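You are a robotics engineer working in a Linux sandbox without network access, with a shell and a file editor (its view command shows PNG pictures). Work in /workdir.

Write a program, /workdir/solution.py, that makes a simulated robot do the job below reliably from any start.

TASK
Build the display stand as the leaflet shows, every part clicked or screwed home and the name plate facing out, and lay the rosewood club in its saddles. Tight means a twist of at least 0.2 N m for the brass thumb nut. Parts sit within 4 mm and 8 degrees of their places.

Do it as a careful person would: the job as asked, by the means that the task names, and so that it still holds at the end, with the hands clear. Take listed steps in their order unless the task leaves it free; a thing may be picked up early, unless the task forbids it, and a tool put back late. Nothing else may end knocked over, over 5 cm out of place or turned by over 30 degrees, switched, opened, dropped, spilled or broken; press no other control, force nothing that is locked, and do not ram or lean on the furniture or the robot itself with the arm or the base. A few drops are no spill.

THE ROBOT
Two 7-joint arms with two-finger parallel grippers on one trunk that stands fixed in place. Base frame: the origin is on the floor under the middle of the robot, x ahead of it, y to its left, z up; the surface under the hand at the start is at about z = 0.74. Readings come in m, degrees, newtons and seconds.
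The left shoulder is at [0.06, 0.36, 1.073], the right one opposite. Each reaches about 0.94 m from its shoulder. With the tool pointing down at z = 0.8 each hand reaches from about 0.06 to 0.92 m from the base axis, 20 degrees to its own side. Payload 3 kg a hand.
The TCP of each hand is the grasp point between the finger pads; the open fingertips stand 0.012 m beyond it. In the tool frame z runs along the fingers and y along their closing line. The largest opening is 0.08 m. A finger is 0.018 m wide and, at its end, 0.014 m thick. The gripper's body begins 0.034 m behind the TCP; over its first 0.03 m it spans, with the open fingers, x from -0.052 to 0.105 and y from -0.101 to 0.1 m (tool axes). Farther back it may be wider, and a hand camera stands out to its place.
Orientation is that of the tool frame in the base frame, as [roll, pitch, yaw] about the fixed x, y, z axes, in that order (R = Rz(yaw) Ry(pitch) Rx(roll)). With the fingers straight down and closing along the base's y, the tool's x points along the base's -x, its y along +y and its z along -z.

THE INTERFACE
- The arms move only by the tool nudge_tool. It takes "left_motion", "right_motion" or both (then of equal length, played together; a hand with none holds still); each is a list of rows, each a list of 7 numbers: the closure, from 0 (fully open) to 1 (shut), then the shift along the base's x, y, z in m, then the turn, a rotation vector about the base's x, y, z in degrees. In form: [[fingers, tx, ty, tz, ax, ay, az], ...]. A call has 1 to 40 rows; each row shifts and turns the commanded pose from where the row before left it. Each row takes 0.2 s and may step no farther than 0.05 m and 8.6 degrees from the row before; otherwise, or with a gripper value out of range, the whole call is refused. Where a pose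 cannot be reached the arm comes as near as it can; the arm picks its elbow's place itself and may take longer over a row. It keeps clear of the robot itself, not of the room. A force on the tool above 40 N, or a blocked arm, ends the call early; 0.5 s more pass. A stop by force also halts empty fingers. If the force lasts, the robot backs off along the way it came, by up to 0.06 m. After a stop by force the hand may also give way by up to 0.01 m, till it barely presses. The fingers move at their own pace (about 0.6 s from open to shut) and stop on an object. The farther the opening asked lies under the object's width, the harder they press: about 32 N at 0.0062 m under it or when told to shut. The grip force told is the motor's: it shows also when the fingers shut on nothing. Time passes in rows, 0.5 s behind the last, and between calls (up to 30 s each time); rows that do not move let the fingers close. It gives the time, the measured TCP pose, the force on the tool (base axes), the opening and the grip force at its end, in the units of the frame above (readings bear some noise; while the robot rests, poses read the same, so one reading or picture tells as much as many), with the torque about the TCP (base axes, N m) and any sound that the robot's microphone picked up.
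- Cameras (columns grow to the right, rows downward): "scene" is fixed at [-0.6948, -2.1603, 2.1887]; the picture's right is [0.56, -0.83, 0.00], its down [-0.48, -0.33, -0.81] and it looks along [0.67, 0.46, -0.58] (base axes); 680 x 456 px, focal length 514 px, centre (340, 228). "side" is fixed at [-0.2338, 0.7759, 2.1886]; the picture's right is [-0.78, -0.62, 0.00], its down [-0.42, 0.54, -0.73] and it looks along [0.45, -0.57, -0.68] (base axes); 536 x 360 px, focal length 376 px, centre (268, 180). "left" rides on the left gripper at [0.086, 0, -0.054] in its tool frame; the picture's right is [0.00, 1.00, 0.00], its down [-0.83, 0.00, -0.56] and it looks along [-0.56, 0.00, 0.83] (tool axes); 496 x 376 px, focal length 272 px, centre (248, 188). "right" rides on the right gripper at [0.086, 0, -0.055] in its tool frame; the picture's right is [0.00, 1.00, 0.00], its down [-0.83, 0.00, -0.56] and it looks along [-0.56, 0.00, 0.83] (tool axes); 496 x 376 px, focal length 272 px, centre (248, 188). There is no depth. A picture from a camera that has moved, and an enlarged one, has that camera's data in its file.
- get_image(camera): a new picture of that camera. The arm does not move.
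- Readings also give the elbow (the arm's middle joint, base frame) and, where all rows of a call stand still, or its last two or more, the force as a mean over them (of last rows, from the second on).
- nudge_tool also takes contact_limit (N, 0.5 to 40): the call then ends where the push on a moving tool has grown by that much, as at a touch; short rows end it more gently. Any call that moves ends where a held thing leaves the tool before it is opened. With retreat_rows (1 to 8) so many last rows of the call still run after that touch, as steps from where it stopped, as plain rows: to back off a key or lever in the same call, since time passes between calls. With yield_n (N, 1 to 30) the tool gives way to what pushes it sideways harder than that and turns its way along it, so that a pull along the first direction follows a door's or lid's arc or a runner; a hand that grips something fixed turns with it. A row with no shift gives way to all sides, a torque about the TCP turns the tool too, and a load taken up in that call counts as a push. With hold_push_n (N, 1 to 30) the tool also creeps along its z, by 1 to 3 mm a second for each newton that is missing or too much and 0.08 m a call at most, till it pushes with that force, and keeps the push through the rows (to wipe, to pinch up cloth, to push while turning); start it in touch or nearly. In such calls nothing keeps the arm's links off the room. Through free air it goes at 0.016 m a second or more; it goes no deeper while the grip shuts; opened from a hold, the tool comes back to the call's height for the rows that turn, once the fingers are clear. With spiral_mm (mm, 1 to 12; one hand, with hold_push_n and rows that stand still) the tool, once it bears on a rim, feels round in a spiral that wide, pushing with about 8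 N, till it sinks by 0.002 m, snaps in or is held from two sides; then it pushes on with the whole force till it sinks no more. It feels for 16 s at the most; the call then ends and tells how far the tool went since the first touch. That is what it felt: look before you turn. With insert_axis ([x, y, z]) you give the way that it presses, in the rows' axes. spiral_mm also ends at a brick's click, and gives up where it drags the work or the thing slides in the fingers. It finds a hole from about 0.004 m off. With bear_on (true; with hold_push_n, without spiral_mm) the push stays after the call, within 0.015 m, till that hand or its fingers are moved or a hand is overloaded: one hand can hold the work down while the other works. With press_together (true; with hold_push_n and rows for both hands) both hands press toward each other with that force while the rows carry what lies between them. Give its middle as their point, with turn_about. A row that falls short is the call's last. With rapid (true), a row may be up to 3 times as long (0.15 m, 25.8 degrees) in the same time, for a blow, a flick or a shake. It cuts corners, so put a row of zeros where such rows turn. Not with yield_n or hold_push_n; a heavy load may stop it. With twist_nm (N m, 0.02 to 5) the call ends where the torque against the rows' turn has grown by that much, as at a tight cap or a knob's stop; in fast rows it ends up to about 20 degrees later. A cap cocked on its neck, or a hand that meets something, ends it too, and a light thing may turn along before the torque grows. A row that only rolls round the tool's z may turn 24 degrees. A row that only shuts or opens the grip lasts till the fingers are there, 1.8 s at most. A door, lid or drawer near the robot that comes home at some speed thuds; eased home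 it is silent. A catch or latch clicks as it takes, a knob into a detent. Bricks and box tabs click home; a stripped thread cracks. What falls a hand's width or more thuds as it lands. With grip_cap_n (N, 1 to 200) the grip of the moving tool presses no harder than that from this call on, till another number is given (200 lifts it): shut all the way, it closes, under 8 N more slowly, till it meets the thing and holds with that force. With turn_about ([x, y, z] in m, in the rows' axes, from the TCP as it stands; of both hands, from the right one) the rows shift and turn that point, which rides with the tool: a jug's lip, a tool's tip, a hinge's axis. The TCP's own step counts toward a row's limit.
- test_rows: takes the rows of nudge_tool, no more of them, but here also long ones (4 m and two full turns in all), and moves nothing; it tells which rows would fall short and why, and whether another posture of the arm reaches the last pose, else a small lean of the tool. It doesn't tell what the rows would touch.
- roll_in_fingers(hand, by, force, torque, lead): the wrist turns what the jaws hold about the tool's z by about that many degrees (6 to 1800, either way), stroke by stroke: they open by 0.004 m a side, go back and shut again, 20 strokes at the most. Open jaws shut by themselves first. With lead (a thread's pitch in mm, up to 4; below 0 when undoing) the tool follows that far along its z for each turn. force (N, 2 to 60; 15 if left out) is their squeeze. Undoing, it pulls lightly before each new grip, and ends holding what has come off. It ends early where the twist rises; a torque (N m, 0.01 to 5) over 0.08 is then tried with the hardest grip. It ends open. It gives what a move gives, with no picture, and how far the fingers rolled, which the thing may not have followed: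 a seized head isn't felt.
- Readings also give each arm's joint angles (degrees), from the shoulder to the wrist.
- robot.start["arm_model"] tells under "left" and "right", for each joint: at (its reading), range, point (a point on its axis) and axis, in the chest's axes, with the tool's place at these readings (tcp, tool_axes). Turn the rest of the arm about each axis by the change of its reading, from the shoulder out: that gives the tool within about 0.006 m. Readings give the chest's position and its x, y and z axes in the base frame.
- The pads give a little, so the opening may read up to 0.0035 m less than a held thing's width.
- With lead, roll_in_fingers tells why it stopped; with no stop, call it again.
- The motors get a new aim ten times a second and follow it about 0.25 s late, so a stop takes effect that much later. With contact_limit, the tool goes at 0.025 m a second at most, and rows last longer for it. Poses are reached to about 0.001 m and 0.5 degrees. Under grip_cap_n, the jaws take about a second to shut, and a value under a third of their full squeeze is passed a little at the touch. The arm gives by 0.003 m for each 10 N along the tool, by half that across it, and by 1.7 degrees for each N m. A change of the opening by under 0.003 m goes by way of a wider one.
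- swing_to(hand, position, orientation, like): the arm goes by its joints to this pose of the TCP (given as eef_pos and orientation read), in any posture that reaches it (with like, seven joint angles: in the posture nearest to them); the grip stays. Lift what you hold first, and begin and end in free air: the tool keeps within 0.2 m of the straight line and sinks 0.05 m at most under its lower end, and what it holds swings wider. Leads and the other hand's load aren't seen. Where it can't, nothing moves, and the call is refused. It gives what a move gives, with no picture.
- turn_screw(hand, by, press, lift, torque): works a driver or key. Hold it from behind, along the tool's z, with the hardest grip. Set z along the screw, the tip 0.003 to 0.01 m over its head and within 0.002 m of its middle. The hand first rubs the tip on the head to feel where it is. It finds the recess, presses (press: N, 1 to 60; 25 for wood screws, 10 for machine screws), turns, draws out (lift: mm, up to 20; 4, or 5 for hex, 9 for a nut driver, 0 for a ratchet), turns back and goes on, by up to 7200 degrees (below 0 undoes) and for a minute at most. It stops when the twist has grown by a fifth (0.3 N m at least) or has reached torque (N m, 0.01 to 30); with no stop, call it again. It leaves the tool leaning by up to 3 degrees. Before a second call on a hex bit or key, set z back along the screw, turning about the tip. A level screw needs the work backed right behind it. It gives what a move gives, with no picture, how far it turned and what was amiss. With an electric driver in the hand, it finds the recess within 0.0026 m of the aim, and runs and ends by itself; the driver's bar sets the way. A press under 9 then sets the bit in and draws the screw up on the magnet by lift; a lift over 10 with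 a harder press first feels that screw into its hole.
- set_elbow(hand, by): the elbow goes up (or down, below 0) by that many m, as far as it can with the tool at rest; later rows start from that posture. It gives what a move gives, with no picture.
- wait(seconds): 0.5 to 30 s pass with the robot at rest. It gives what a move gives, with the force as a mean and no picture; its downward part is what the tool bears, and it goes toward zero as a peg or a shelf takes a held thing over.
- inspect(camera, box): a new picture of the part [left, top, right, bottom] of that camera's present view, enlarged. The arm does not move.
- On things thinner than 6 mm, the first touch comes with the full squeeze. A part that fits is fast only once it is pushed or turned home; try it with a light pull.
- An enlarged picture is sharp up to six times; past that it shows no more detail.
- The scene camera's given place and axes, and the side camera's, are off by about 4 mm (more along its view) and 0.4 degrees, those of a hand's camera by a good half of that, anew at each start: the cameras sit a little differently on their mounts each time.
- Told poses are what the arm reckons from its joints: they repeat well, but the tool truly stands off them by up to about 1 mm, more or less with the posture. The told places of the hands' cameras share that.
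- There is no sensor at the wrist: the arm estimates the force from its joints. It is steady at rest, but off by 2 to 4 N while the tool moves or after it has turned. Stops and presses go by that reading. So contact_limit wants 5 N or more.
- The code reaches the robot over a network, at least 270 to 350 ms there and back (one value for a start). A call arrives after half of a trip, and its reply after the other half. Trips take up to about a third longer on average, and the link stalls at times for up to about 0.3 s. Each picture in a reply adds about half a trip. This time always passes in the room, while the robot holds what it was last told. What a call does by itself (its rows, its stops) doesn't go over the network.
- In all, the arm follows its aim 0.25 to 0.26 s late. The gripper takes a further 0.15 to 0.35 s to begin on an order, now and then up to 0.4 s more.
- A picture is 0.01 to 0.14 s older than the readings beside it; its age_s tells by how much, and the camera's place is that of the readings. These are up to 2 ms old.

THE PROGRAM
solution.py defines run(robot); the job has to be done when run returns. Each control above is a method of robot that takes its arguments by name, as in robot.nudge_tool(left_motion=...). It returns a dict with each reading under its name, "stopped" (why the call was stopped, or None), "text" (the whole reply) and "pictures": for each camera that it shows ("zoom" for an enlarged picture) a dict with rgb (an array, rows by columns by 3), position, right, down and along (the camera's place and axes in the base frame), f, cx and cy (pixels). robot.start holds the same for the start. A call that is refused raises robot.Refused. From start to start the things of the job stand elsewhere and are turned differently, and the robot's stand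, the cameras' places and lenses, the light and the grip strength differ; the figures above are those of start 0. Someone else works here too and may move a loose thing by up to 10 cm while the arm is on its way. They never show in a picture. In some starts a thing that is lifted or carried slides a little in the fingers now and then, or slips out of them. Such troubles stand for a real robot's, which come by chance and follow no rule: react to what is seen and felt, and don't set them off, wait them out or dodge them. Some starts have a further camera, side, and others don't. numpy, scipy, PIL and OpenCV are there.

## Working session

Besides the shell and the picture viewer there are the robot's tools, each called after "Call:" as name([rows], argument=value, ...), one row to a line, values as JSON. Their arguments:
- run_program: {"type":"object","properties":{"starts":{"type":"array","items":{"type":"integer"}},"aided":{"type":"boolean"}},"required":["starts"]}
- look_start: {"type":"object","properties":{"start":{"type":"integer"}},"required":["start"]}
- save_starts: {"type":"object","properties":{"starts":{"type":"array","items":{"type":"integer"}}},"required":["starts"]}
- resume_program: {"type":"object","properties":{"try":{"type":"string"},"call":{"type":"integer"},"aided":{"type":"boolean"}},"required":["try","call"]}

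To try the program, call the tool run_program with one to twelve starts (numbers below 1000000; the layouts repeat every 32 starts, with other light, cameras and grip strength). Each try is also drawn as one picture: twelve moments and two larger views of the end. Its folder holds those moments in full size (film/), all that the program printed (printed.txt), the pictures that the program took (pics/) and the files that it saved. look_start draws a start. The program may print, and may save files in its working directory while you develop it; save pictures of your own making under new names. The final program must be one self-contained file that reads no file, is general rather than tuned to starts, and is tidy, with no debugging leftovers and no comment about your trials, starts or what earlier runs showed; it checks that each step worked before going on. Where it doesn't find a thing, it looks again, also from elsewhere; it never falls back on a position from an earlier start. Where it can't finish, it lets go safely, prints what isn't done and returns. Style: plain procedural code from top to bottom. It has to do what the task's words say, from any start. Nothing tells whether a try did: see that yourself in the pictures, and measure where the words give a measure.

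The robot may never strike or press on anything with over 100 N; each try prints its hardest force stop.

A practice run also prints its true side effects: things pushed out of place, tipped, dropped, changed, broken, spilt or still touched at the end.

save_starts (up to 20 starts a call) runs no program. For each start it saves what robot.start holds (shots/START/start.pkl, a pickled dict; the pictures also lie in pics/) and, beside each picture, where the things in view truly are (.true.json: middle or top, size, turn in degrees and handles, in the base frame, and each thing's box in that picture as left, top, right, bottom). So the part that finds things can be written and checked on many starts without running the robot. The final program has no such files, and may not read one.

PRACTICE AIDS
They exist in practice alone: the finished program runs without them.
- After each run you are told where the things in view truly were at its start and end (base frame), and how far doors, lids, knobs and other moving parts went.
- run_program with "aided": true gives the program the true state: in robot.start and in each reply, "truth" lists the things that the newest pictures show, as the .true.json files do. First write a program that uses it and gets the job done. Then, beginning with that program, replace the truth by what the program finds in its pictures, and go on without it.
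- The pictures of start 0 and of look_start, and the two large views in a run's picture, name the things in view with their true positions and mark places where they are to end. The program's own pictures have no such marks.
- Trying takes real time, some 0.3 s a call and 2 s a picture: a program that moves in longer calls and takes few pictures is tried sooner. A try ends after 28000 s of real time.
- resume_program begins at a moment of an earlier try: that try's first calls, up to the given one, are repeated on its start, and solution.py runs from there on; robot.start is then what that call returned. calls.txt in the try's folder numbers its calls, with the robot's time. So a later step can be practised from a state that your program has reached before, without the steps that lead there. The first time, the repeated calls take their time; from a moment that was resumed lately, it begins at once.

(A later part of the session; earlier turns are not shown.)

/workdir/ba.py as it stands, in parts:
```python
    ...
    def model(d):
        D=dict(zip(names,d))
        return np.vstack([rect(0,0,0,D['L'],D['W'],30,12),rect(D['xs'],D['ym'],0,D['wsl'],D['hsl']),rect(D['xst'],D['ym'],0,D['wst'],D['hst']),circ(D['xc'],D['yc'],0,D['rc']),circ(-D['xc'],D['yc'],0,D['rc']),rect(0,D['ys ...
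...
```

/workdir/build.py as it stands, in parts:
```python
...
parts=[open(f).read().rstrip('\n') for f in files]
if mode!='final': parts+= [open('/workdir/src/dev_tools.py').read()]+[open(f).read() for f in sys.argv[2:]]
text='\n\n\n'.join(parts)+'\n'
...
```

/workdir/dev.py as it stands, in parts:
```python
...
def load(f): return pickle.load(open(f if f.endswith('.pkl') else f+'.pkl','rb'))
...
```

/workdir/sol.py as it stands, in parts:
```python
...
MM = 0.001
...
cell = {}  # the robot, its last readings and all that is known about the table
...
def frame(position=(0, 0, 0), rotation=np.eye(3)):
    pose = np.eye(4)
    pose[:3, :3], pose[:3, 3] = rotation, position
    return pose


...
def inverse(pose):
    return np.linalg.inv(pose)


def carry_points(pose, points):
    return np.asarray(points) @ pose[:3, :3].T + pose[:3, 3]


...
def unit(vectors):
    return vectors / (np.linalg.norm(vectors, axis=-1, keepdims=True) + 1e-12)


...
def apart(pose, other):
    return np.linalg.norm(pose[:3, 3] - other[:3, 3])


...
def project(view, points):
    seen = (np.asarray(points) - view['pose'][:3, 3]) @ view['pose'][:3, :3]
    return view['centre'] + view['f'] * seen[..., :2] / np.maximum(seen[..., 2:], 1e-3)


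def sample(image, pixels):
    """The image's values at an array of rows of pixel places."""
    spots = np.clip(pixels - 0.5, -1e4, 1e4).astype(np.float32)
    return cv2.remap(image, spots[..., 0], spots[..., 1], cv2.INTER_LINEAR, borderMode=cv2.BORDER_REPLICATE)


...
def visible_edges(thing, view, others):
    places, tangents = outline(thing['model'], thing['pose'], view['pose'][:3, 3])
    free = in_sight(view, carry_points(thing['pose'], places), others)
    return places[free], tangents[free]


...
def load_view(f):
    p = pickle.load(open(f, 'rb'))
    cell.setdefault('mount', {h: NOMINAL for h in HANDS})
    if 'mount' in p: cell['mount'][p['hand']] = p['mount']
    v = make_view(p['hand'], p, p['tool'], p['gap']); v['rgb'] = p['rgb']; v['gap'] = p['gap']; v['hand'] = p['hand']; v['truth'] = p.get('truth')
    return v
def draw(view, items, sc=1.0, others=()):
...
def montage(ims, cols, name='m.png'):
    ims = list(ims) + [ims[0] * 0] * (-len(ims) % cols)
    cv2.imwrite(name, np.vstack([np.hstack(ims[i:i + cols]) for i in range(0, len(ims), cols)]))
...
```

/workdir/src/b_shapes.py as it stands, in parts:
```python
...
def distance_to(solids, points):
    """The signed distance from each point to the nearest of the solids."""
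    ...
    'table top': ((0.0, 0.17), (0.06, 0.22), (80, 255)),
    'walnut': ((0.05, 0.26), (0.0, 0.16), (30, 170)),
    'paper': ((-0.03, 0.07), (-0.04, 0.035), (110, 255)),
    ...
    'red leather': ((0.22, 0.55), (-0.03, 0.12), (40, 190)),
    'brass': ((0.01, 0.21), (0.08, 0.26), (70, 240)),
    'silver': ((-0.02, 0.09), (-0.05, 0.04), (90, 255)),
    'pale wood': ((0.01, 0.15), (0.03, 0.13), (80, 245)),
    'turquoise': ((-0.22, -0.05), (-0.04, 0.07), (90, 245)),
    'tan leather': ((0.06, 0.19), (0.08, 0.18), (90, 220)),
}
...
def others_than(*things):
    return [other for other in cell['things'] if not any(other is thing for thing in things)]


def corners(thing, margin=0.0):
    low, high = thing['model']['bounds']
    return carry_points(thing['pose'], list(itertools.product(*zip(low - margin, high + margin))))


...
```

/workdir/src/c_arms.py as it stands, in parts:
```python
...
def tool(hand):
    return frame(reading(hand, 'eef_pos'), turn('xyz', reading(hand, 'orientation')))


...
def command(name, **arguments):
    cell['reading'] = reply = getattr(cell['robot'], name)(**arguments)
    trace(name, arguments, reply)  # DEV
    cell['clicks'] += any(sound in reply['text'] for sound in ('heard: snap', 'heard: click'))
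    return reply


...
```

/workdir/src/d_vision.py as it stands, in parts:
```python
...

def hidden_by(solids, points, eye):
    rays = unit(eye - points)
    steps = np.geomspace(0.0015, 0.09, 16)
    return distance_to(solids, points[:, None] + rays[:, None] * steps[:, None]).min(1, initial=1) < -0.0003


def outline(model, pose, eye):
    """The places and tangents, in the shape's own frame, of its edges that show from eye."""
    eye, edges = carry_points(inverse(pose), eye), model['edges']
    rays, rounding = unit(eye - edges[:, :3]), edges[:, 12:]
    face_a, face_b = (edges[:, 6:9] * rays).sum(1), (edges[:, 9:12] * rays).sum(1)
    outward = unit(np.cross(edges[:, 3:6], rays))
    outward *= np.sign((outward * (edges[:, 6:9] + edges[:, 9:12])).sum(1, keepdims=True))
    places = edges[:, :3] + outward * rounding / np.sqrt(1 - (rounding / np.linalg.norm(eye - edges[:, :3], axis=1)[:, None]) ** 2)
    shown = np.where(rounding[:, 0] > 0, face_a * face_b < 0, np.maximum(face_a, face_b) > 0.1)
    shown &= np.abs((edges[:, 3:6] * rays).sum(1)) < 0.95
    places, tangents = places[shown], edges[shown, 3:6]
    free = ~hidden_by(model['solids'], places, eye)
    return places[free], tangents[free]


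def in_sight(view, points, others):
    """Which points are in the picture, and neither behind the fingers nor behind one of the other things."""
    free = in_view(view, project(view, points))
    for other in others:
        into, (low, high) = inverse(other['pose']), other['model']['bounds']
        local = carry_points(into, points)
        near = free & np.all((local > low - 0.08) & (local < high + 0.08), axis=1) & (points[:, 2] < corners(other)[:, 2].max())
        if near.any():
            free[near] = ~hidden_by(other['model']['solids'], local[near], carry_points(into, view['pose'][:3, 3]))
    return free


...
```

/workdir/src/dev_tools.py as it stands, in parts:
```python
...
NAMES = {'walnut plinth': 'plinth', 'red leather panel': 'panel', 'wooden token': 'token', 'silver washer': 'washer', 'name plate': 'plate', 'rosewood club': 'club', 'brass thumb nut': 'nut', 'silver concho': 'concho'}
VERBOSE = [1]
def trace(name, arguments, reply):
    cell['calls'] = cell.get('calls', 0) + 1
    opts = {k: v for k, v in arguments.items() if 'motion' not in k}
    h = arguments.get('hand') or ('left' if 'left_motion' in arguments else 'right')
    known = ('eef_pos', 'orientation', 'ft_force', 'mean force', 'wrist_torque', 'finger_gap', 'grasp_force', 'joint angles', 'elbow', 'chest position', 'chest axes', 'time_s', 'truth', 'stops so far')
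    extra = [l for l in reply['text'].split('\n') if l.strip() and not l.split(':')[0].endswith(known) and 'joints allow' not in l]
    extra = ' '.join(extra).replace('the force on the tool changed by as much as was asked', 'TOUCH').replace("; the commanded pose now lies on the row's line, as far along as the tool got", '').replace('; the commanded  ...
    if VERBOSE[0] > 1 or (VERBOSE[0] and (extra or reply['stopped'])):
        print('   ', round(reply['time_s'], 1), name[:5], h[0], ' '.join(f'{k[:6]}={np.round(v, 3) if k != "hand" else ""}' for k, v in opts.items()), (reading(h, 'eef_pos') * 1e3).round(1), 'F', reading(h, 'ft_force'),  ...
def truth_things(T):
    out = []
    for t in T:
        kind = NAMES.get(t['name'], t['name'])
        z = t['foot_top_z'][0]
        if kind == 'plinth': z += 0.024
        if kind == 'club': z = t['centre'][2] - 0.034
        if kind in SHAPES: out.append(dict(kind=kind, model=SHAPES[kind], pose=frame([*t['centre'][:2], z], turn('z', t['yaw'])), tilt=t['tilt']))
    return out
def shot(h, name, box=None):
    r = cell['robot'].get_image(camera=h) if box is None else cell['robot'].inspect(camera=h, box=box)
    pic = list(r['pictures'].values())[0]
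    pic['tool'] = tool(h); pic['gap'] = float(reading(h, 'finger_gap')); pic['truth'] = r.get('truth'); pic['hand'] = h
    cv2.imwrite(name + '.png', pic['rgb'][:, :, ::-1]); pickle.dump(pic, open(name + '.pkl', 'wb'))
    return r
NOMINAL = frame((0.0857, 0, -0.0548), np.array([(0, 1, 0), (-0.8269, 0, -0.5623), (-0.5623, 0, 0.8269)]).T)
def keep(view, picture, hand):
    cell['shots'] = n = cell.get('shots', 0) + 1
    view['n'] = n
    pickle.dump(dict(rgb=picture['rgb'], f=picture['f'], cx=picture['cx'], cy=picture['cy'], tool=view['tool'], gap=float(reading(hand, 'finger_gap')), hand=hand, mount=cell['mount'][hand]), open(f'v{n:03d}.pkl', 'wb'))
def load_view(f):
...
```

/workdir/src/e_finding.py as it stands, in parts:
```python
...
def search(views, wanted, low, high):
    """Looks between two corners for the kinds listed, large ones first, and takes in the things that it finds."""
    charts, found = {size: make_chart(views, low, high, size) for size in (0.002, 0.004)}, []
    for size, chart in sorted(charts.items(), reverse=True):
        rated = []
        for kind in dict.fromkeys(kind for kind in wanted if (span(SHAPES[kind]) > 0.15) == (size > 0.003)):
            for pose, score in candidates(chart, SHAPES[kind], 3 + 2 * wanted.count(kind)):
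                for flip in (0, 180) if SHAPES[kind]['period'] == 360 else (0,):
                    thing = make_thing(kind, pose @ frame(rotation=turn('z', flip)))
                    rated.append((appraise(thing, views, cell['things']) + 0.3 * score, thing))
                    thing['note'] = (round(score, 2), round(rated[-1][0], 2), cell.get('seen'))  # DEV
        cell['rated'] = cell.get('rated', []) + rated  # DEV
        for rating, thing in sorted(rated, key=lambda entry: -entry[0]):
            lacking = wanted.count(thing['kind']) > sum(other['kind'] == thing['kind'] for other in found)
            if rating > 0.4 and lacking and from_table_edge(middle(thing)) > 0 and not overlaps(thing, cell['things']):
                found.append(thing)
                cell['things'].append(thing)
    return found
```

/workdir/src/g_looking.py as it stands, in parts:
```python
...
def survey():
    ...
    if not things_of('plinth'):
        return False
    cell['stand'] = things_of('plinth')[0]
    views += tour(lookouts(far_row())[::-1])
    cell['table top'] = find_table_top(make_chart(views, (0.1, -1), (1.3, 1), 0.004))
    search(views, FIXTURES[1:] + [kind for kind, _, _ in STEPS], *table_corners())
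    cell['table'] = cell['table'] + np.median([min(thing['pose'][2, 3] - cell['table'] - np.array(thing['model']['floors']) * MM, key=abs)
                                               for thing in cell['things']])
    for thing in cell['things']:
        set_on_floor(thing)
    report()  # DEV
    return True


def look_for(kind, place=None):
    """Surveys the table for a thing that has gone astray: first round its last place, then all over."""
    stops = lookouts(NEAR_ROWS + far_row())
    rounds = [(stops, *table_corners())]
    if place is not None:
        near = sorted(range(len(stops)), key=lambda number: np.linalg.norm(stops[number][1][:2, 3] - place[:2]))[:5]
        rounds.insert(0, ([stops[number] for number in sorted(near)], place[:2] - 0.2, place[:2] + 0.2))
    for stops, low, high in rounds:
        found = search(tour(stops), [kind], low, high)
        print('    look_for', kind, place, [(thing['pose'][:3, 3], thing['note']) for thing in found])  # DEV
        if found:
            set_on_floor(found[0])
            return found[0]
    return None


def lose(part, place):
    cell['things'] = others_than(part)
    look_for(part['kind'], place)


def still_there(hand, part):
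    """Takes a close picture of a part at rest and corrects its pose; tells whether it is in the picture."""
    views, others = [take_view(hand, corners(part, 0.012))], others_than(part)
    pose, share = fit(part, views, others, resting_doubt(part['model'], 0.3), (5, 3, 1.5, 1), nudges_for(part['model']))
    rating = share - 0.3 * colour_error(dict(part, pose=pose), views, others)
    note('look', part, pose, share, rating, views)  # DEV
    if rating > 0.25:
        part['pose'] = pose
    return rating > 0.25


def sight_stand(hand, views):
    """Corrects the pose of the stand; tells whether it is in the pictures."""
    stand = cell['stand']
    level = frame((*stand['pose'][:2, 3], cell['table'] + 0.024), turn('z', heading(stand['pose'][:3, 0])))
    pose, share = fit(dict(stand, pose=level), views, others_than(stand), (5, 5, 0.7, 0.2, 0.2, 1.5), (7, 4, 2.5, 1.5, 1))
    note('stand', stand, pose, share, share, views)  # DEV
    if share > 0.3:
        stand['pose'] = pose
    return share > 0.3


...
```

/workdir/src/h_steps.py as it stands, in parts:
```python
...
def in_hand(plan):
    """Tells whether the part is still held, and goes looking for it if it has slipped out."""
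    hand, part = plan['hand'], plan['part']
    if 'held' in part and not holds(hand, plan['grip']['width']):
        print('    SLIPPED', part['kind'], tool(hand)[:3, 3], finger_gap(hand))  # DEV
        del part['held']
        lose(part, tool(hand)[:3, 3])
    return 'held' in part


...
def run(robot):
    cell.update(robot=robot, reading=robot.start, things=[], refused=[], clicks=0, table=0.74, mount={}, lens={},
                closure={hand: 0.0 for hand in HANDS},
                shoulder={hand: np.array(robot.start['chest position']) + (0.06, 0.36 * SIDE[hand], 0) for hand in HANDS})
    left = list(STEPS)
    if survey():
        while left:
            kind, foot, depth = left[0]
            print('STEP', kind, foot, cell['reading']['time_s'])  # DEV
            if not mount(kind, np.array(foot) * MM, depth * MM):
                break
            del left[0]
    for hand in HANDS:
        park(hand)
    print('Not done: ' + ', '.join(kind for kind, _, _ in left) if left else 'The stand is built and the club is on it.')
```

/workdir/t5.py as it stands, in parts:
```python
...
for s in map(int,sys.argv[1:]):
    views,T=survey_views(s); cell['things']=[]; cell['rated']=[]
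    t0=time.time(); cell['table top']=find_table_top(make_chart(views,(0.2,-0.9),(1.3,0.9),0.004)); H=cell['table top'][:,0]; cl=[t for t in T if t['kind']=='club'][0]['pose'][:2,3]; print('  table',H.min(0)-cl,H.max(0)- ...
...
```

View /workdir/m.png

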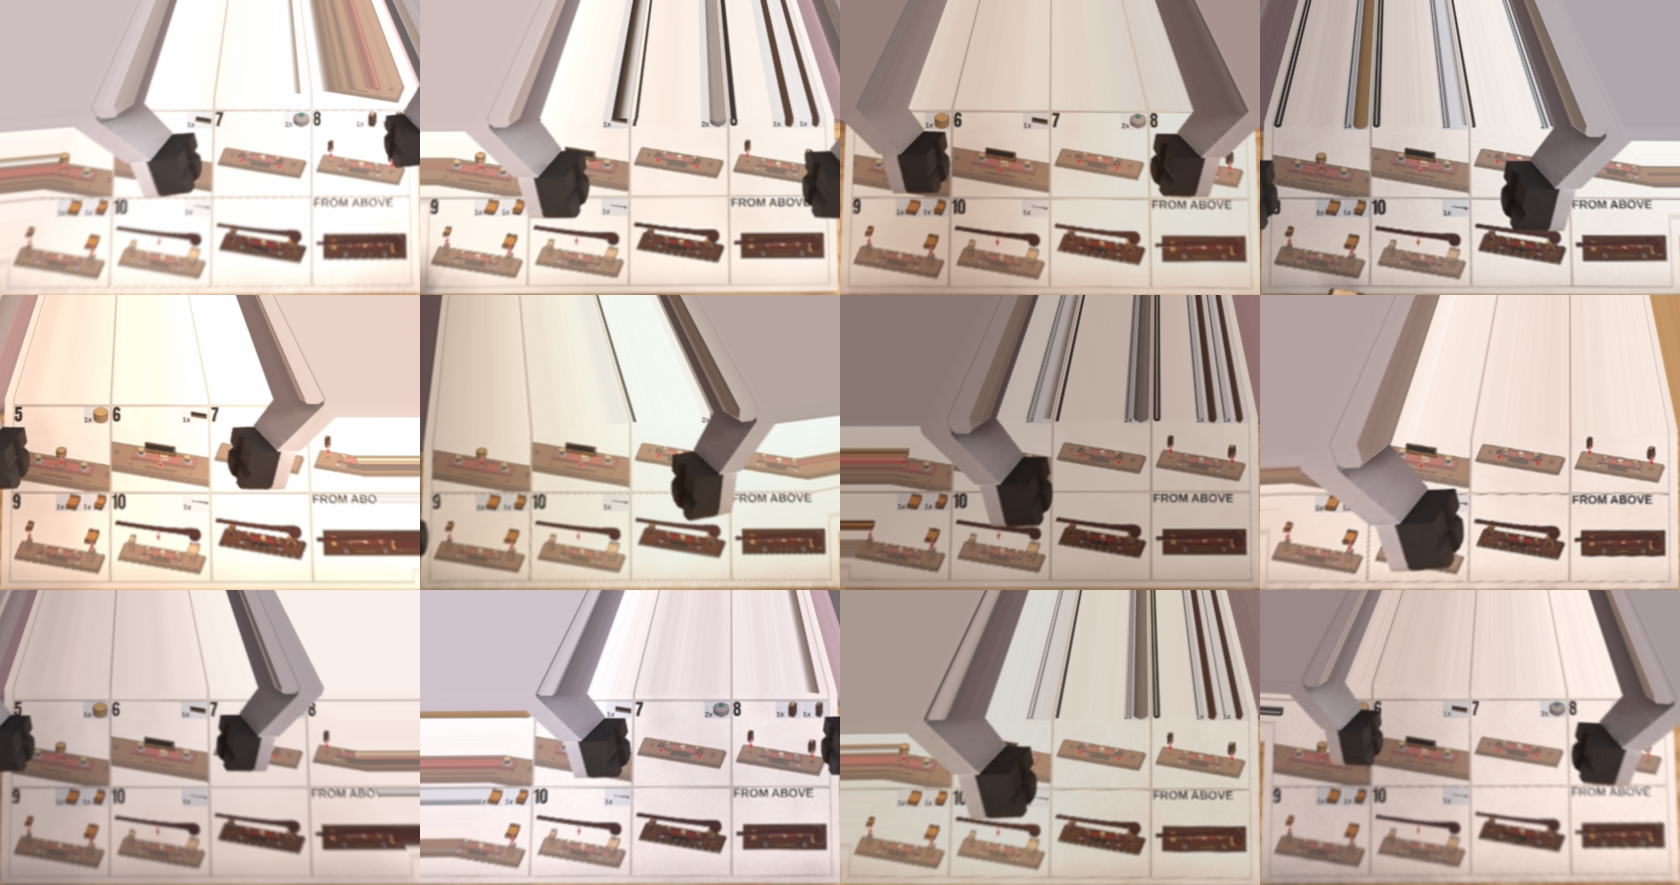

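```bash
cd /workdir && grep -A60 "STEP club" runs/012_start41/printed.txt | cut -c1-210 | head -45; grep -B8 -A12 SLIPPED runs/012_start50/printed.txt | cut -c1-220; ls runs/012_start50 | grep -v pkl
```

```text
STEP club (-23.5, 8.5, 68) 1028.3
  plan left final 0.45 [ 0.5009 -0.0167  0.7403] [-90.  20.  -0.] [0.6684 0.0333 0.8329] [-95.  20.  -0.] [ 35.   56.5  11.7  64.7 -19.9  52.8  47.1]
      look club v122 share 0.80 rating 0.80 moved [ 1.5  0.4 -0.2] [ 0.   0.  -0.2]
      look club v123 share 0.84 rating 0.84 moved [-0.1 -0.4  0.2] [-0. -0.  0.]
      held club v124 share 0.66 rating 0.66 moved [-0.2  0.2  0.1] [0.2 0.7 0.2]
      stand plinth v124 share 0.07 rating 0.07 moved [-2.7  2.2 -0.4] [ 0.2  0.1 -0.2]
      held club v125 share 0.83 rating 0.83 moved [-0.1  0.2  0. ] [ 0.1  0.3 -0.1]
  plan right final 0.4 [ 0.4911 -0.0133  0.7403] [90. -0. -8.] [0.6684 0.0333 0.8329] [85. -0. -8.] [-45.8 -25.4   7.1 152.5   4.   52.8 -41.6]
      look club v126 share 0.91 rating 0.91 moved [-1.4  0.6 -0. ] [-0.   0.  -0.3]
      look club v127 share 0.91 rating 0.91 moved [-1.   0.1 -0. ] [-0.   0.  -0.1]
      held club v128 share 0.00 rating 0.00 moved [ 0. -0.  0.] [0. 0. 0.]
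      stand plinth v128 share 0.29 rating 0.29 moved [ 0.2  0.5 -0.7] [ 0.2  0.2 -0.3]
      held club v129 share 0.00 rating 0.00 moved [0. 0. 0.] [ 0.  0. -0.]
    1105.6 nudge r contac=6 [ 511.3 -108.4  760.8] F [ 0.1  1.2 -4.1] gap 33.2 | stopped in row 6 (right hand): TOUCH
  plan right final 0.29 [ 0.4904 -0.0128  0.7403] [90. -0. -8.] [0.6684 0.0333 0.8329] [85. -0. -8.] [ -0.3  25.9  24.8 134.7 -44.1  19.2 -27.1]
      look club v130 share 0.91 rating 0.91 moved [ 2.8  1.9 -0. ] [-0.   0.   0.1]
      look club v131 share 0.90 rating 0.90 moved [-1.7  0.2 -0. ] [-0.   0.  -0.1]
      held club v132 share 0.00 rating 0.00 moved [0. 0. 0.] [ 0.  0. -0.]
      stand plinth v132 share 0.28 rating 0.28 moved [-0.3  0.3 -0.2] [ 0.2  0.3 -0.2]
      held club v133 share 0.00 rating 0.00 moved [ 0. -0.  0.] [ 0.  0. -0.]
    1140.0 nudge r contac=6 [ 510.8 -109.1  761.2] F [ 0.5 -0.3 -3.1] gap 33.2 | stopped in row 7 (right hand): TOUCH
  plan right final 0.31 [ 0.491  -0.0138  0.7403] [90. -0. -8.] [0.6684 0.0333 0.8329] [85. -0. -8.] [ -0.7  25.9  25.4 134.6 -46.   19.8 -24.7]
      look club v134 share 0.92 rating 0.92 moved [-1.8  1.4 -0. ] [ 0.  0. -0.]
      look club v135 share 0.88 rating 0.88 moved [2.2 0.3 0. ] [ 0.  -0.  -0.1]
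      held club v136 share 0.00 rating 0.00 moved [0. 0. 0.] [-0.  0.  0.]
      stand plinth v136 share 0.28 rating 0.28 moved [ 0.3  0.8 -0.5] [ 0.2  0.3 -0.3]
      held club v137 share 0.00 rating 0.00 moved [-0.  0. -0.] [-0. -0.  0.]
    1174.2 nudge r contac=6 [ 511.5 -106.9  761.1] F [-0.2  0.2 -2.9] gap 33.2 | stopped in row 7 (right hand): TOUCH
  plan right final 0.26 [ 0.4909 -0.0125  0.7403] [90. -0. -8.] [0.6684 0.0333 0.8329] [85. -0. -8.] [ -1.7  26.4  26.4 134.3 -45.6  20.  -25.7]
      look club v138 share 0.90 rating 0.90 moved [-1.3  1.9 -0. ] [-0.   0.   0.2]
      look club v139 share 0.89 rating 0.89 moved [-0.8  0.2 -0.1] [-0.   0.  -0.2]
      held club v140 share 0.00 rating 0.00 moved [-0.  0.  0.] [-0. -0.  0.]
      stand plinth v140 share 0.29 rating 0.29 moved [ 0.3  0.8 -0.4] [ 0.2  0.3 -0.3]
      held club v141 share 0.00 rating 0.00 moved [0. 0. 0.] [ 0. -0. -0.]
    1208.8 nudge r contac=6 [ 510.9 -107.3  761.2] F [-0.1 -0.5 -5.5] gap 33.0 | stopped in row 5 (right hand): TOUCH
  plan right final 0.34 [ 0.491  -0.0131  0.7403] [90. -0. -8.] [0.6684 0.0333 0.8329] [85. -0. -8.] [ -2.1  26.4  26.9 134.3 -46.3  20.6 -24.9]
      look club v142 share 0.92 rating 0.92 moved [ 2.2  0.9 -0. ] [0. 0. 0.]
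      look club v143 share 0.90 rating 0.90 moved [-1.1  0.1 -0.1] [-0.   0.  -0.1]
      held club v144 share 0.00 rating 0.00 moved [ 0.  0. -0.] [-0.  0.  0.]
      stand plinth v144 share 0.27 rating 0.27 moved [ 0.2  0.4 -0.5] [ 0.1  0.3 -0.3]
      held club v145 share 0.00 rating 0.00 moved [0. 0. 0.] [-0. -0. -0.]
    1243.3 nudge r contac=6 [ 511.6 -108.1  760.9] F [-1.   0.8 -2.7] gap 33.2 | stopped in row 6 (right hand): TOUCH
  plan right final 0.35 [ 0.4917 -0.0127  0.7403] [90. -0. -8.] [0.6684 0.0333 0.8329] [85. -0. -8.] [ -3.   26.6  27.4 134.4 -46.5  20.1 -25.5]
      look club v146 share 0.89 rating 0.89 moved [-1.6  1.  -0. ] [-0.   0.   0.4]
      look club v147 share 0.87 rating 0.87 moved [ 0.   0.  -0.1] [-0.   0.  -0.1]
    pressed [0.3 0.6 0.3]
      stand plinth v30 share 0.71 rating 0.71 moved [ 0.5 -0.1  0.3] [-0. -0. -0.]
      seated panel v31 share 0.93 rating 0.93 moved [0.6 0.2 0.1] [ 0.3 -0.2  0.1]
STEP washer (85, 12, 8) 161.3
  plan right final 0.0 [ 0.564  -0.413   0.7401] [45. -0. -0.] [0.6302 0.0144 0.7716] [73. -0. -0.] [  8.2  66.2  45.   74.3 -48.7  59.4 -27.8]
      look washer v32 share 0.80 rating 0.80 moved [ 0.7 -0.1 -0. ] [-0. -0. -0.]
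      look washer v33 share 0.93 rating 0.93 moved [-0.2  0.1 -0.1] [-0.  0. -0.]
    182.6 nudge r  [ 595.4 -214.2  850.2] F [-1.   0.8 -2.7] gap 0.0 | heard: thud stopped in row 9 (right hand): the held thing left the tool
    SLIPPED washer [ 0.5954 -0.2142  0.8502] 0.0
    look_for washer [ 0.5954 -0.2142  0.8502] [(array([ 0.5662, -0.3819,  0.74  ]), (0.84, 0.92, array([  0.0941,   0.0104, 118.7652], dtype=float32)))]
  plan right final 0.0 [ 0.7585 -0.3167  0.7401] [30. -0. -0.] [0.6302 0.0144 0.7716] [73. -0. -0.] [-47.9 -25.4   9.2 152.3   4.8  52.9 -42.4]
      look washer v39 share 0.79 rating 0.77 moved [ 0.4 -0.1 -0. ] [-0.  0. -0.]
      look washer v40 share 0.82 rating 0.74 moved [-0.1 -0.1 -0.3] [-0.  0. -0.]
      held washer v41 share 0.80 rating 0.80 moved [ 0.4  0.6 -0. ] [ 0.   0.6 -0. ]
      stand plinth v41 share 0.66 rating 0.66 moved [-0.4 -0.7  0.3] [-0.1  0.1  0.1]
      held washer v43 share 0.85 rating 0.85 moved [ 0. -0. -0.] [-0.  -0.4  0. ]
      stand plinth v43 share 0.73 rating 0.73 moved [-0.2  0.6 -0.5] [ 0.2 -0.  -0.1]
    236.0 nudge r contac=6 [630.   14.8 784.7] F [-0.3 -0.5  0.5] gap 34.8 | stopped in row 12 (right hand): TOUCH
    lowered 0.6 [-0.  -0.1  0.6]
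    237.9 nudge r contac=14 [630.   14.8 784.6] F [-0.3 -0.2  0.8] gap 34.8 | stopped in row 5 (right hand): TOUCH
    pressed [-0.  -0.1  0.5]
calls.txt
film
film.png
pics
printed.txt
solution.py
```

```bash
cd /workdir && cat > t10.py <<'EOF'
from sol import *
import sys
cell.update(table=0.74,things=[])
ims=[]
for a in sys.argv[2:]:
    n=pickle.load(open(f'runs/{sys.argv[1]}/n{a}.pkl','rb'))
    v=load_view(f'runs/{sys.argv[1]}/v{n["views"][-1]:03d}.pkl')
    th=dict(n['thing'],pose=n['pose'])
    im=draw(v,[th],1.0,n['others']); ims.append(cv2.resize(im,(496,376)))
    print(a,round(n['share'],2),len(visible_edges(th,v,n['others'])[0]))
montage(ims,min(len(ims),3))
EOF
python t10.py 012_start41 124_held 124_stand 128_held 128_stand 129_held 126_look
```

```text
124_held 0.66 12
124_stand 0.07 520
128_held 0.0 4
128_stand 0.29 849
129_held 0.0 4
126_look 0.91 84
```

View /workdir/m.png

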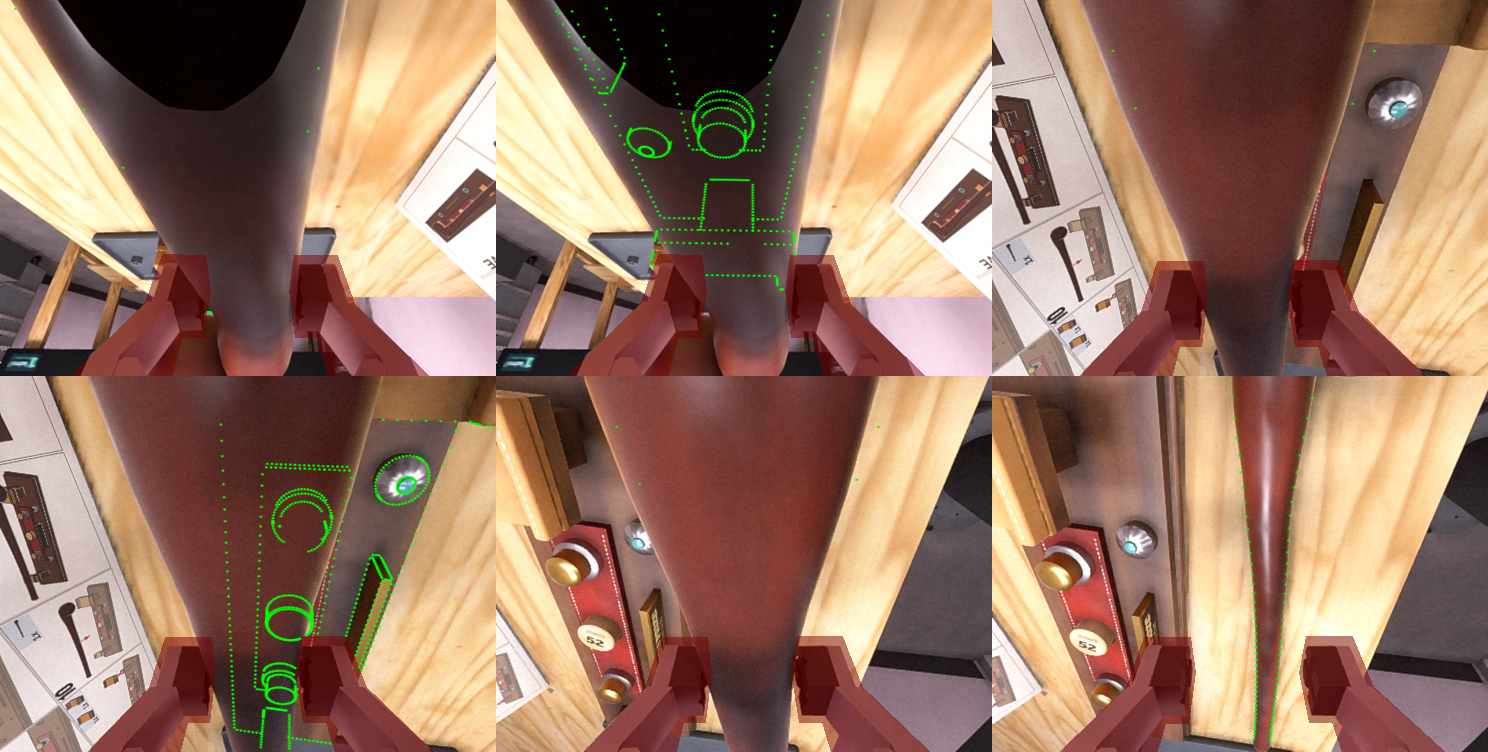

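```bash
cd /workdir && cat > t11.py <<'EOF'
from sol import *
import glob,json
cell.update(table=0.74,things=[])
ims=[]
def top(v,pose,r,z,n=240):
    xs,ys=np.meshgrid(np.linspace(-r,r,n),np.linspace(r,-r,n))
    return sample(v['image'],project(v,carry_points(pose,np.stack([xs,ys,xs*0+z],-1)*MM))).clip(0,255).astype(np.uint8)[:,:,::-1]
for R in sorted(glob.glob('runs/012_*')):
    for f in sorted(glob.glob(R+'/n*_*.pkl')):
        n=pickle.load(open(f,'rb'))
        if n['thing']['kind']=='token' and n['what'] in('look','seated'):
            v=load_view(f'{R}/v{n["views"][-1]:03d}.pkl')
            ims.append(top(v,frame(n['pose'][:3,3]),20,22))
montage(ims,6)
for s in range(32):
    out=set()
    for f in glob.glob(f'shots/{s}/pics/*.true.json'):
        j=json.load(open(f)); j=j if isinstance(j,list) else j['things']
        for t in j:
            if 'token' in t['name']: out.add(round(t['yaw'])); last=t
    print(s,out,end='; ')
print(last)
EOF
python t11.py; ls runs/00*/ | grep -i -E "leaf|png" | head -40
```

```text
0 {173}; 1 {36}; 2 {-104}; 3 {88}; 4 {-10}; 5 {180}; 6 {-33}; 7 {163}; 8 {82}; 9 {-150}; 10 {-13}; 11 {-162}; 12 {-35}; 13 {-156}; 14 {134}; 15 {-27}; 16 {21}; 17 {93}; 18 {-58}; 19 {56}; 20 set(); 21 {74}; 22 {-143}; 23 {-43}; 24 {152}; 25 {-110}; 26 {-127}; 27 {-125}; 28 {120}; 29 {7}; 30 {84}; 31 {-90}; {'name': 'wooden token', 'centre': [0.393, 0.302, 0.755], 'size': [0.036, 0.036, 0.022], 'yaw': -90.0, 'tilt': 0, 'foot_top_z': [0.744, 0.766], 'box': [437, 51, 478, 84]}
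film.png
lf.png
lf0.png
lf1.png
lf2.png
lf3.png
lf4.png
film.png
lf.png
p01.png
p02.png
p03.png
p04.png
p05.png
p06.png
p07.png
p08.png
p09.png
p10.png
p11.png
p12.png
brass_thumb_nut6_0.png
brass_thumb_nut6_1.png
brass_thumb_nut7_0.png
brass_thumb_nut7_1.png
film.png
large_saddle12_0.png
large_saddle12_1.png
name_plate3_0.png
name_plate3_1.png
plinth0.png
plinth1.png
plinth2.png
plinth3.png
plinth4.png
red_leather_panel0_0.png
red_leather_panel0_1.png
silver_concho11_0.png
silver_concho11_1.png
silver_concho8_0.png
```

View /workdir/m.png

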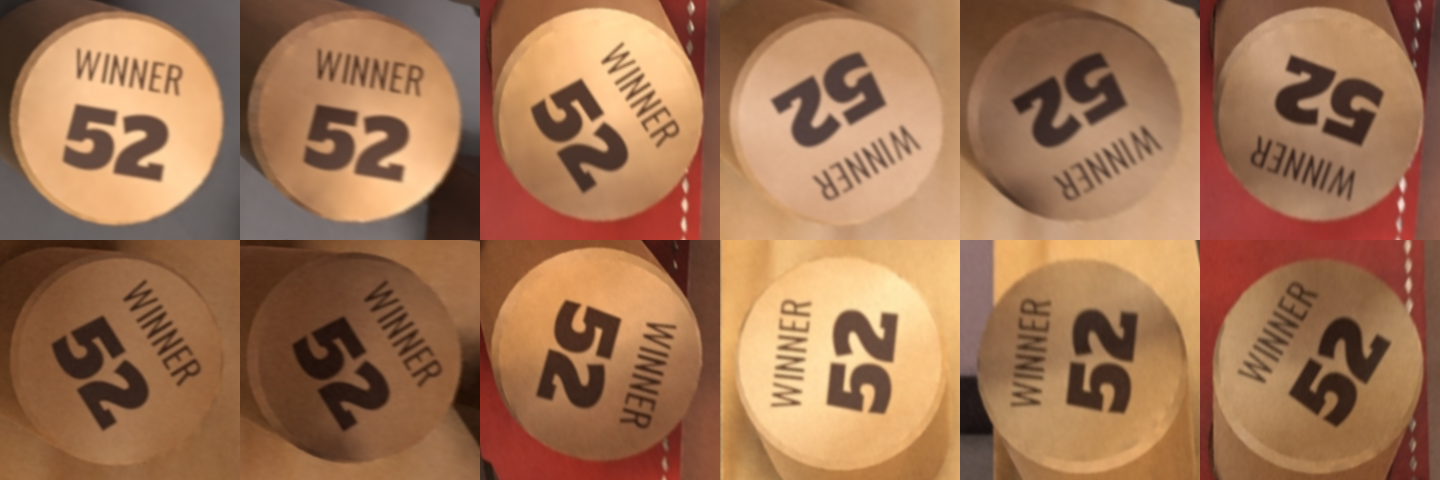

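```bash
cd /workdir && ls runs/003_start0 runs/004_start0 runs/003_start0/pics | head -70; python -c "
import cv2,numpy as np
ims=[cv2.imread(f'runs/003_start0/lf{i}.png') for i in range(5)]+[cv2.imread('runs/003_start0/lf.png')]
print([i.shape for i in ims])
ims=[cv2.resize(i,(496,376)) for i in ims]
cv2.imwrite('m.png',np.vstack([np.hstack(ims[:3]),np.hstack(ims[3:])]))"
```

```text
runs/003_start0:
calls.txt
film
film.png
lf.pkl
lf.png
lf0.pkl
lf0.png
lf1.pkl
lf1.png
lf2.pkl
lf2.png
lf3.pkl
lf3.png
lf4.pkl
lf4.png
pics
printed.txt
solution.py

runs/003_start0/pics:
000_left.json
000_left.png
000_right.json
000_right.png
000_scene.json
000_scene.png
000_side.json
000_side.png
002_left.json
002_left.png
003_zoom.json
003_zoom.png
004_zoom.json
004_zoom.png
005_zoom.json
005_zoom.png
006_zoom.json
006_zoom.png
008_zoom.json
008_zoom.png

runs/004_start0:
calls.txt
film
film.png
lf.pkl
lf.png
p01.pkl
p01.png
p02.pkl
p02.png
p03.pkl
p03.png
p04.pkl
p04.png
p05.pkl
p05.png
p06.pkl
p06.png
p07.pkl
p07.png
p08.pkl
p08.png
p09.pkl
p09.png
p10.pkl
p10.png
p11.pkl
p11.png
[(376, 496, 3), (376, 496, 3), (376, 496, 3), (376, 496, 3), (376, 496, 3), (376, 496, 3)]
```

View /workdir/m.png

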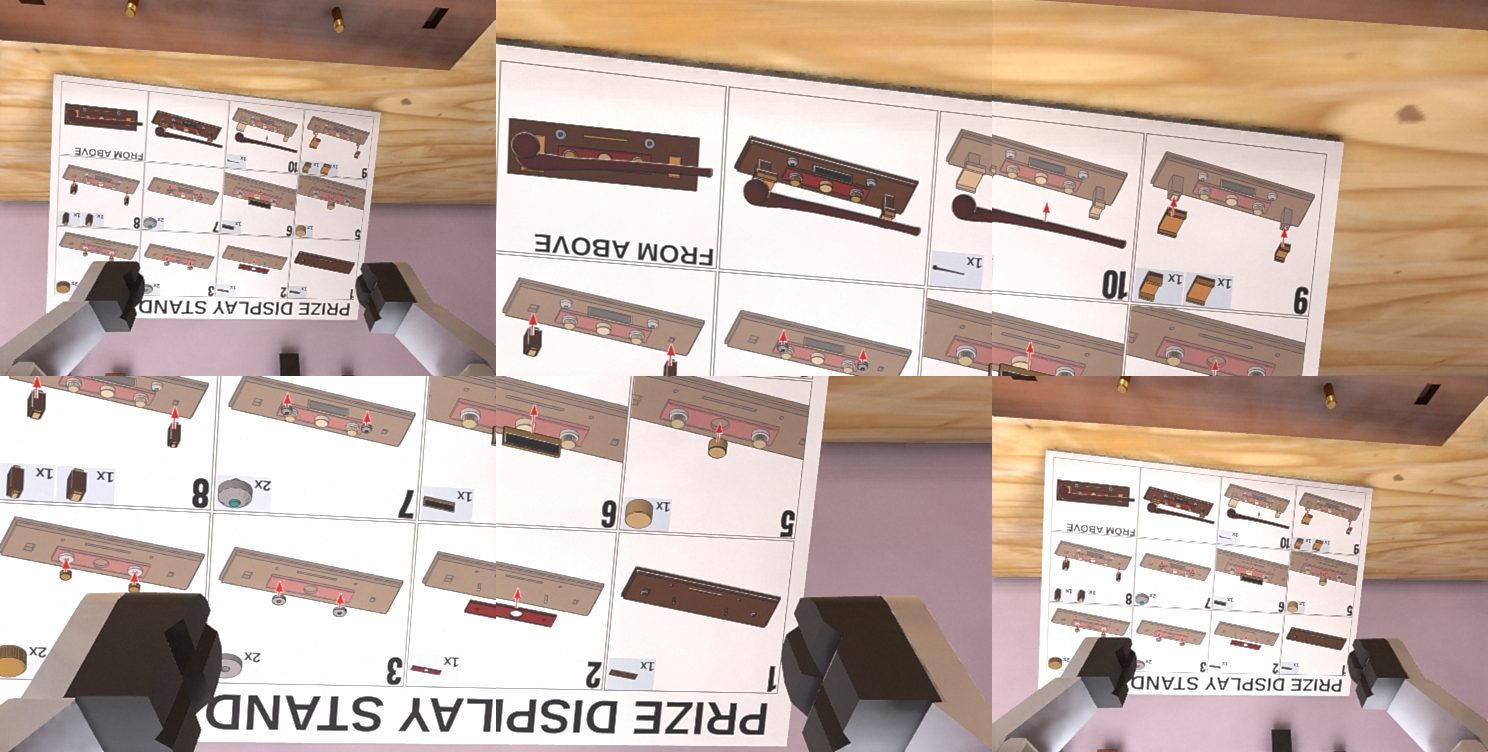

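```bash
cd /workdir && cp -r src src_v1 && python - <<'EOF'
import re
def sub(f,a,b,cnt=1):
    s=open('src/'+f).read(); assert a in s,(f,a); open('src/'+f,'w').write(s.replace(a,b,cnt))
sub('d_vision.py','''def hidden_by(solids, points, eye):
    rays = unit(eye - points)
    steps = np.geomspace(0.0015, 0.09, 16)
    return distance_to(solids, points[:, None] + rays[:, None] * steps[:, None]).min(1, initial=1) < -0.0003
''','''def hidden_by(model, points, eye):
    """Which points have the shape between them and the eye, all given in the shape's own frame."""
    rays = unit(eye - points) + 1e-9
    crossings = (model['bounds'][:, None] - points) / rays
    enter = np.maximum(crossings.min(0).max(1), 0.0015)
    leave = np.minimum(crossings.max(0).min(1), np.linalg.norm(eye - points, axis=1))
    hidden = enter < leave
    if hidden.any():
        probes = points[hidden] + rays[hidden] * np.geomspace(enter[hidden], leave[hidden], 18)[..., None]
        hidden[hidden] = distance_to(model['solids'], probes).min(0) < -0.0003
    return hidden
''')
sub('d_vision.py',"free = ~hidden_by(model['solids'], places, eye)","free = ~hidden_by(model, places, eye)")
sub('d_vision.py','''        into, (low, high) = inverse(other['pose']), other['model']['bounds']
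        local = carry_points(into, points)
        near = free & np.all((local > low - 0.08) & (local < high + 0.08), axis=1) & (points[:, 2] < corners(other)[:, 2].max())
        if near.any():
            free[near] = ~hidden_by(other['model']['solids'], local[near], carry_points(into, view['pose'][:3, 3]))
''','''        into = inverse(other['pose'])
        free[free] = ~hidden_by(other['model'], carry_points(into, points[free]), carry_points(into, view['pose'][:3, 3]))
''')
sub('c_arms.py','''    cell['clicks'] += any(sound in reply['text'] for sound in ('heard: snap', 'heard: click'))
''','''    for thing in cell['things']:
        if 'held' in thing:
            thing['pose'] = tool(thing['hand']) @ thing['held']
''')
sub('b_shapes.py',"""    'walnut': ((0.05, 0.26), (0.0, 0.16), (30, 170)),""","""    'walnut': ((0.05, 0.30), (0.0, 0.18), (25, 170)),""")
sub('b_shapes.py',"""    'brass': ((0.01, 0.21), (0.08, 0.26), (70, 240)),
    'silver': ((-0.02, 0.09), (-0.05, 0.04), (90, 255)),
    'pale wood': ((0.01, 0.15), (0.03, 0.13), (80, 245)),
    'turquoise': ((-0.22, -0.05), (-0.04, 0.07), (90, 245)),
    'tan leather': ((0.06, 0.19), (0.08, 0.18), (90, 220)),""","""    'brass': ((0.01, 0.25), (0.08, 0.28), (60, 240)),
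    'silver': ((-0.02, 0.13), (-0.05, 0.05), (80, 255)),
    'pale wood': ((0.01, 0.20), (0.03, 0.15), (70, 245)),
    'turquoise': ((-0.22, -0.03), (-0.04, 0.08), (80, 245)),
    'tan leather': ((0.06, 0.26), (0.08, 0.20), (70, 220)),""")
sub('g_looking.py','''    if rating > 0.25:
        part['pose'] = pose
    return rating > 0.25''','''    if rating > 0.45:
        part['pose'] = pose
    return rating > 0.45''')
sub('g_looking.py','''    level = frame((*stand''','''    if sum(len(visible_edges(stand, view, others_than(stand))[0]) for view in views) < 150:
        return True
    level = frame((*stand''')
sub('g_looking.py','''    cell['things'] = others_than(part)
    look_for''','''    cell['things'] = others_than(part)
    cell['phantoms'].append(part)
    look_for''')
sub('h_steps.py',"refused=[], clicks=0,","refused=[], phantoms=[],")
sub('e_finding.py',"3 + 2 * wanted.count(kind)","5 + 2 * wanted.count(kind)")
sub('e_finding.py',"""            if rating > 0.4 and lacking""","""            lacking &= not any(other['kind'] == thing['kind'] and apart(other['pose'], thing['pose']) < 0.008 for other in cell['phantoms']) or rating > 0.7
            if rating > 0.4 and lacking""")
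s=open('src/dev_tools.py').read()
s=s.replace("VERBOSE = [1]\n","""VERBOSE = [1]
import builtins, os
def print(*a, **k):
    if 'robot' not in cell: return builtins.print(*a, **k)
    with open('log.txt', 'a') as f: builtins.print(*a, file=f)
    t = str(a[0])
    if t.startswith(('Not done', 'The stand', '!')): builtins.print(*a)
def watch(T):
    seen = cell.setdefault('truth', [])
    for t in T:
        if not any(o['name'] == t['name'] and np.abs(np.subtract(o['centre'], t['centre'])).max() < 0.003 and abs(o['tilt'] - t['tilt']) < 3 for o in seen):
            held = [p for p in cell['things'] if 'held' in p and p['kind'] == NAMES.get(t['name'], t['name'])]
            if cell['reading']['time_s'] > 100 and not held: print('        truth', t['name'], t['centre'], 'yaw', t['yaw'], 'tilt', t['tilt'])
            seen.append(t)
class Spy:
    def __init__(self, robot): self.robot, self.start, self.Refused = robot, robot.start, robot.Refused; self.n = 0
    def __getattr__(self, name):
        def call(**k):
            self.n += 1
            r = getattr(self.robot, name)(**k)
            if r.get('truth') and r.get('pictures'): cell['last truth'] = r['truth']; watch(r['truth'])
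            return r
        return call
real_run = run
def run(robot):
    real_run(Spy(robot))
""")
s=s.replace("mount=cell['mount'][hand]), open","mount=cell['mount'][hand], truth=cell.get('last truth')), open")
s=s.replace("print('   ', round(reply['time_s'], 1),","print('   ', f\"#{cell['robot'].n}\", round(reply['time_s'], 1),")
open('src/dev_tools.py','w').write(s)
sub('h_steps.py',"print('    SLIPPED'","print('! SLIPPED'")
sub('g_looking.py',"print('    look_for', kind, place, [(thing['pose'][:3, 3], thing['note']) for thing in found])","print('! look_for', kind, place, [(thing['pose'][:3, 3], thing['note'][:2]) for thing in found])")
EOF
python build.py lib && python t10.py 012_start41 124_stand 128_stand && sed -i "s/cell\['things'\]=\[\]; /cell['things']=[]; cell['phantoms']=[]; /" t5.py && (python t5.py 32 35 & python t5.py 38 41; wait) | cut -c1-260; python build.py dev
```

```text
124_stand 0.07 29
128_stand 0.29 254
  table [-0.112 -0.626] [0.692 0.634] 1.01
32 18 18 34.8 [] false [(0.63, 'leaflet', (1.102, 0.408)), (0.56, 'plate', (0.654, -0.257)), (0.55, 'large saddle', (0.445, 0.588))]
  table [-0.096 -0.629] [0.684 0.631] 0.98
38 18 18 35.7 [] false [(0.7, 'plate', (0.651, -0.127)), (0.69, 'plate', (0.532, 0.192)), (0.64, 'plate', (0.653, -0.182))]
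  table [-0.104 -0.619] [0.7   0.641] 1.01
41 18 18 30.0 [] false [(0.56, 'large saddle', (0.446, 0.588)), (0.47, 'large saddle', (0.45, 0.588)), (0.46, 'brass tray', (0.603, 0.347))]
  table [-0.11  -0.628] [0.67  0.632] 0.98
35 18 18 32.2 [('leaflet', array([ 9.1, -1.3,  0.6, -0.1]), (0.81, 0.99))] false [(0.71, 'plate', (0.636, -0.103)), (0.69, 'leaflet', (1.13, 0.031)), (0.62, 'plate', (0.624, 0.034))]
```

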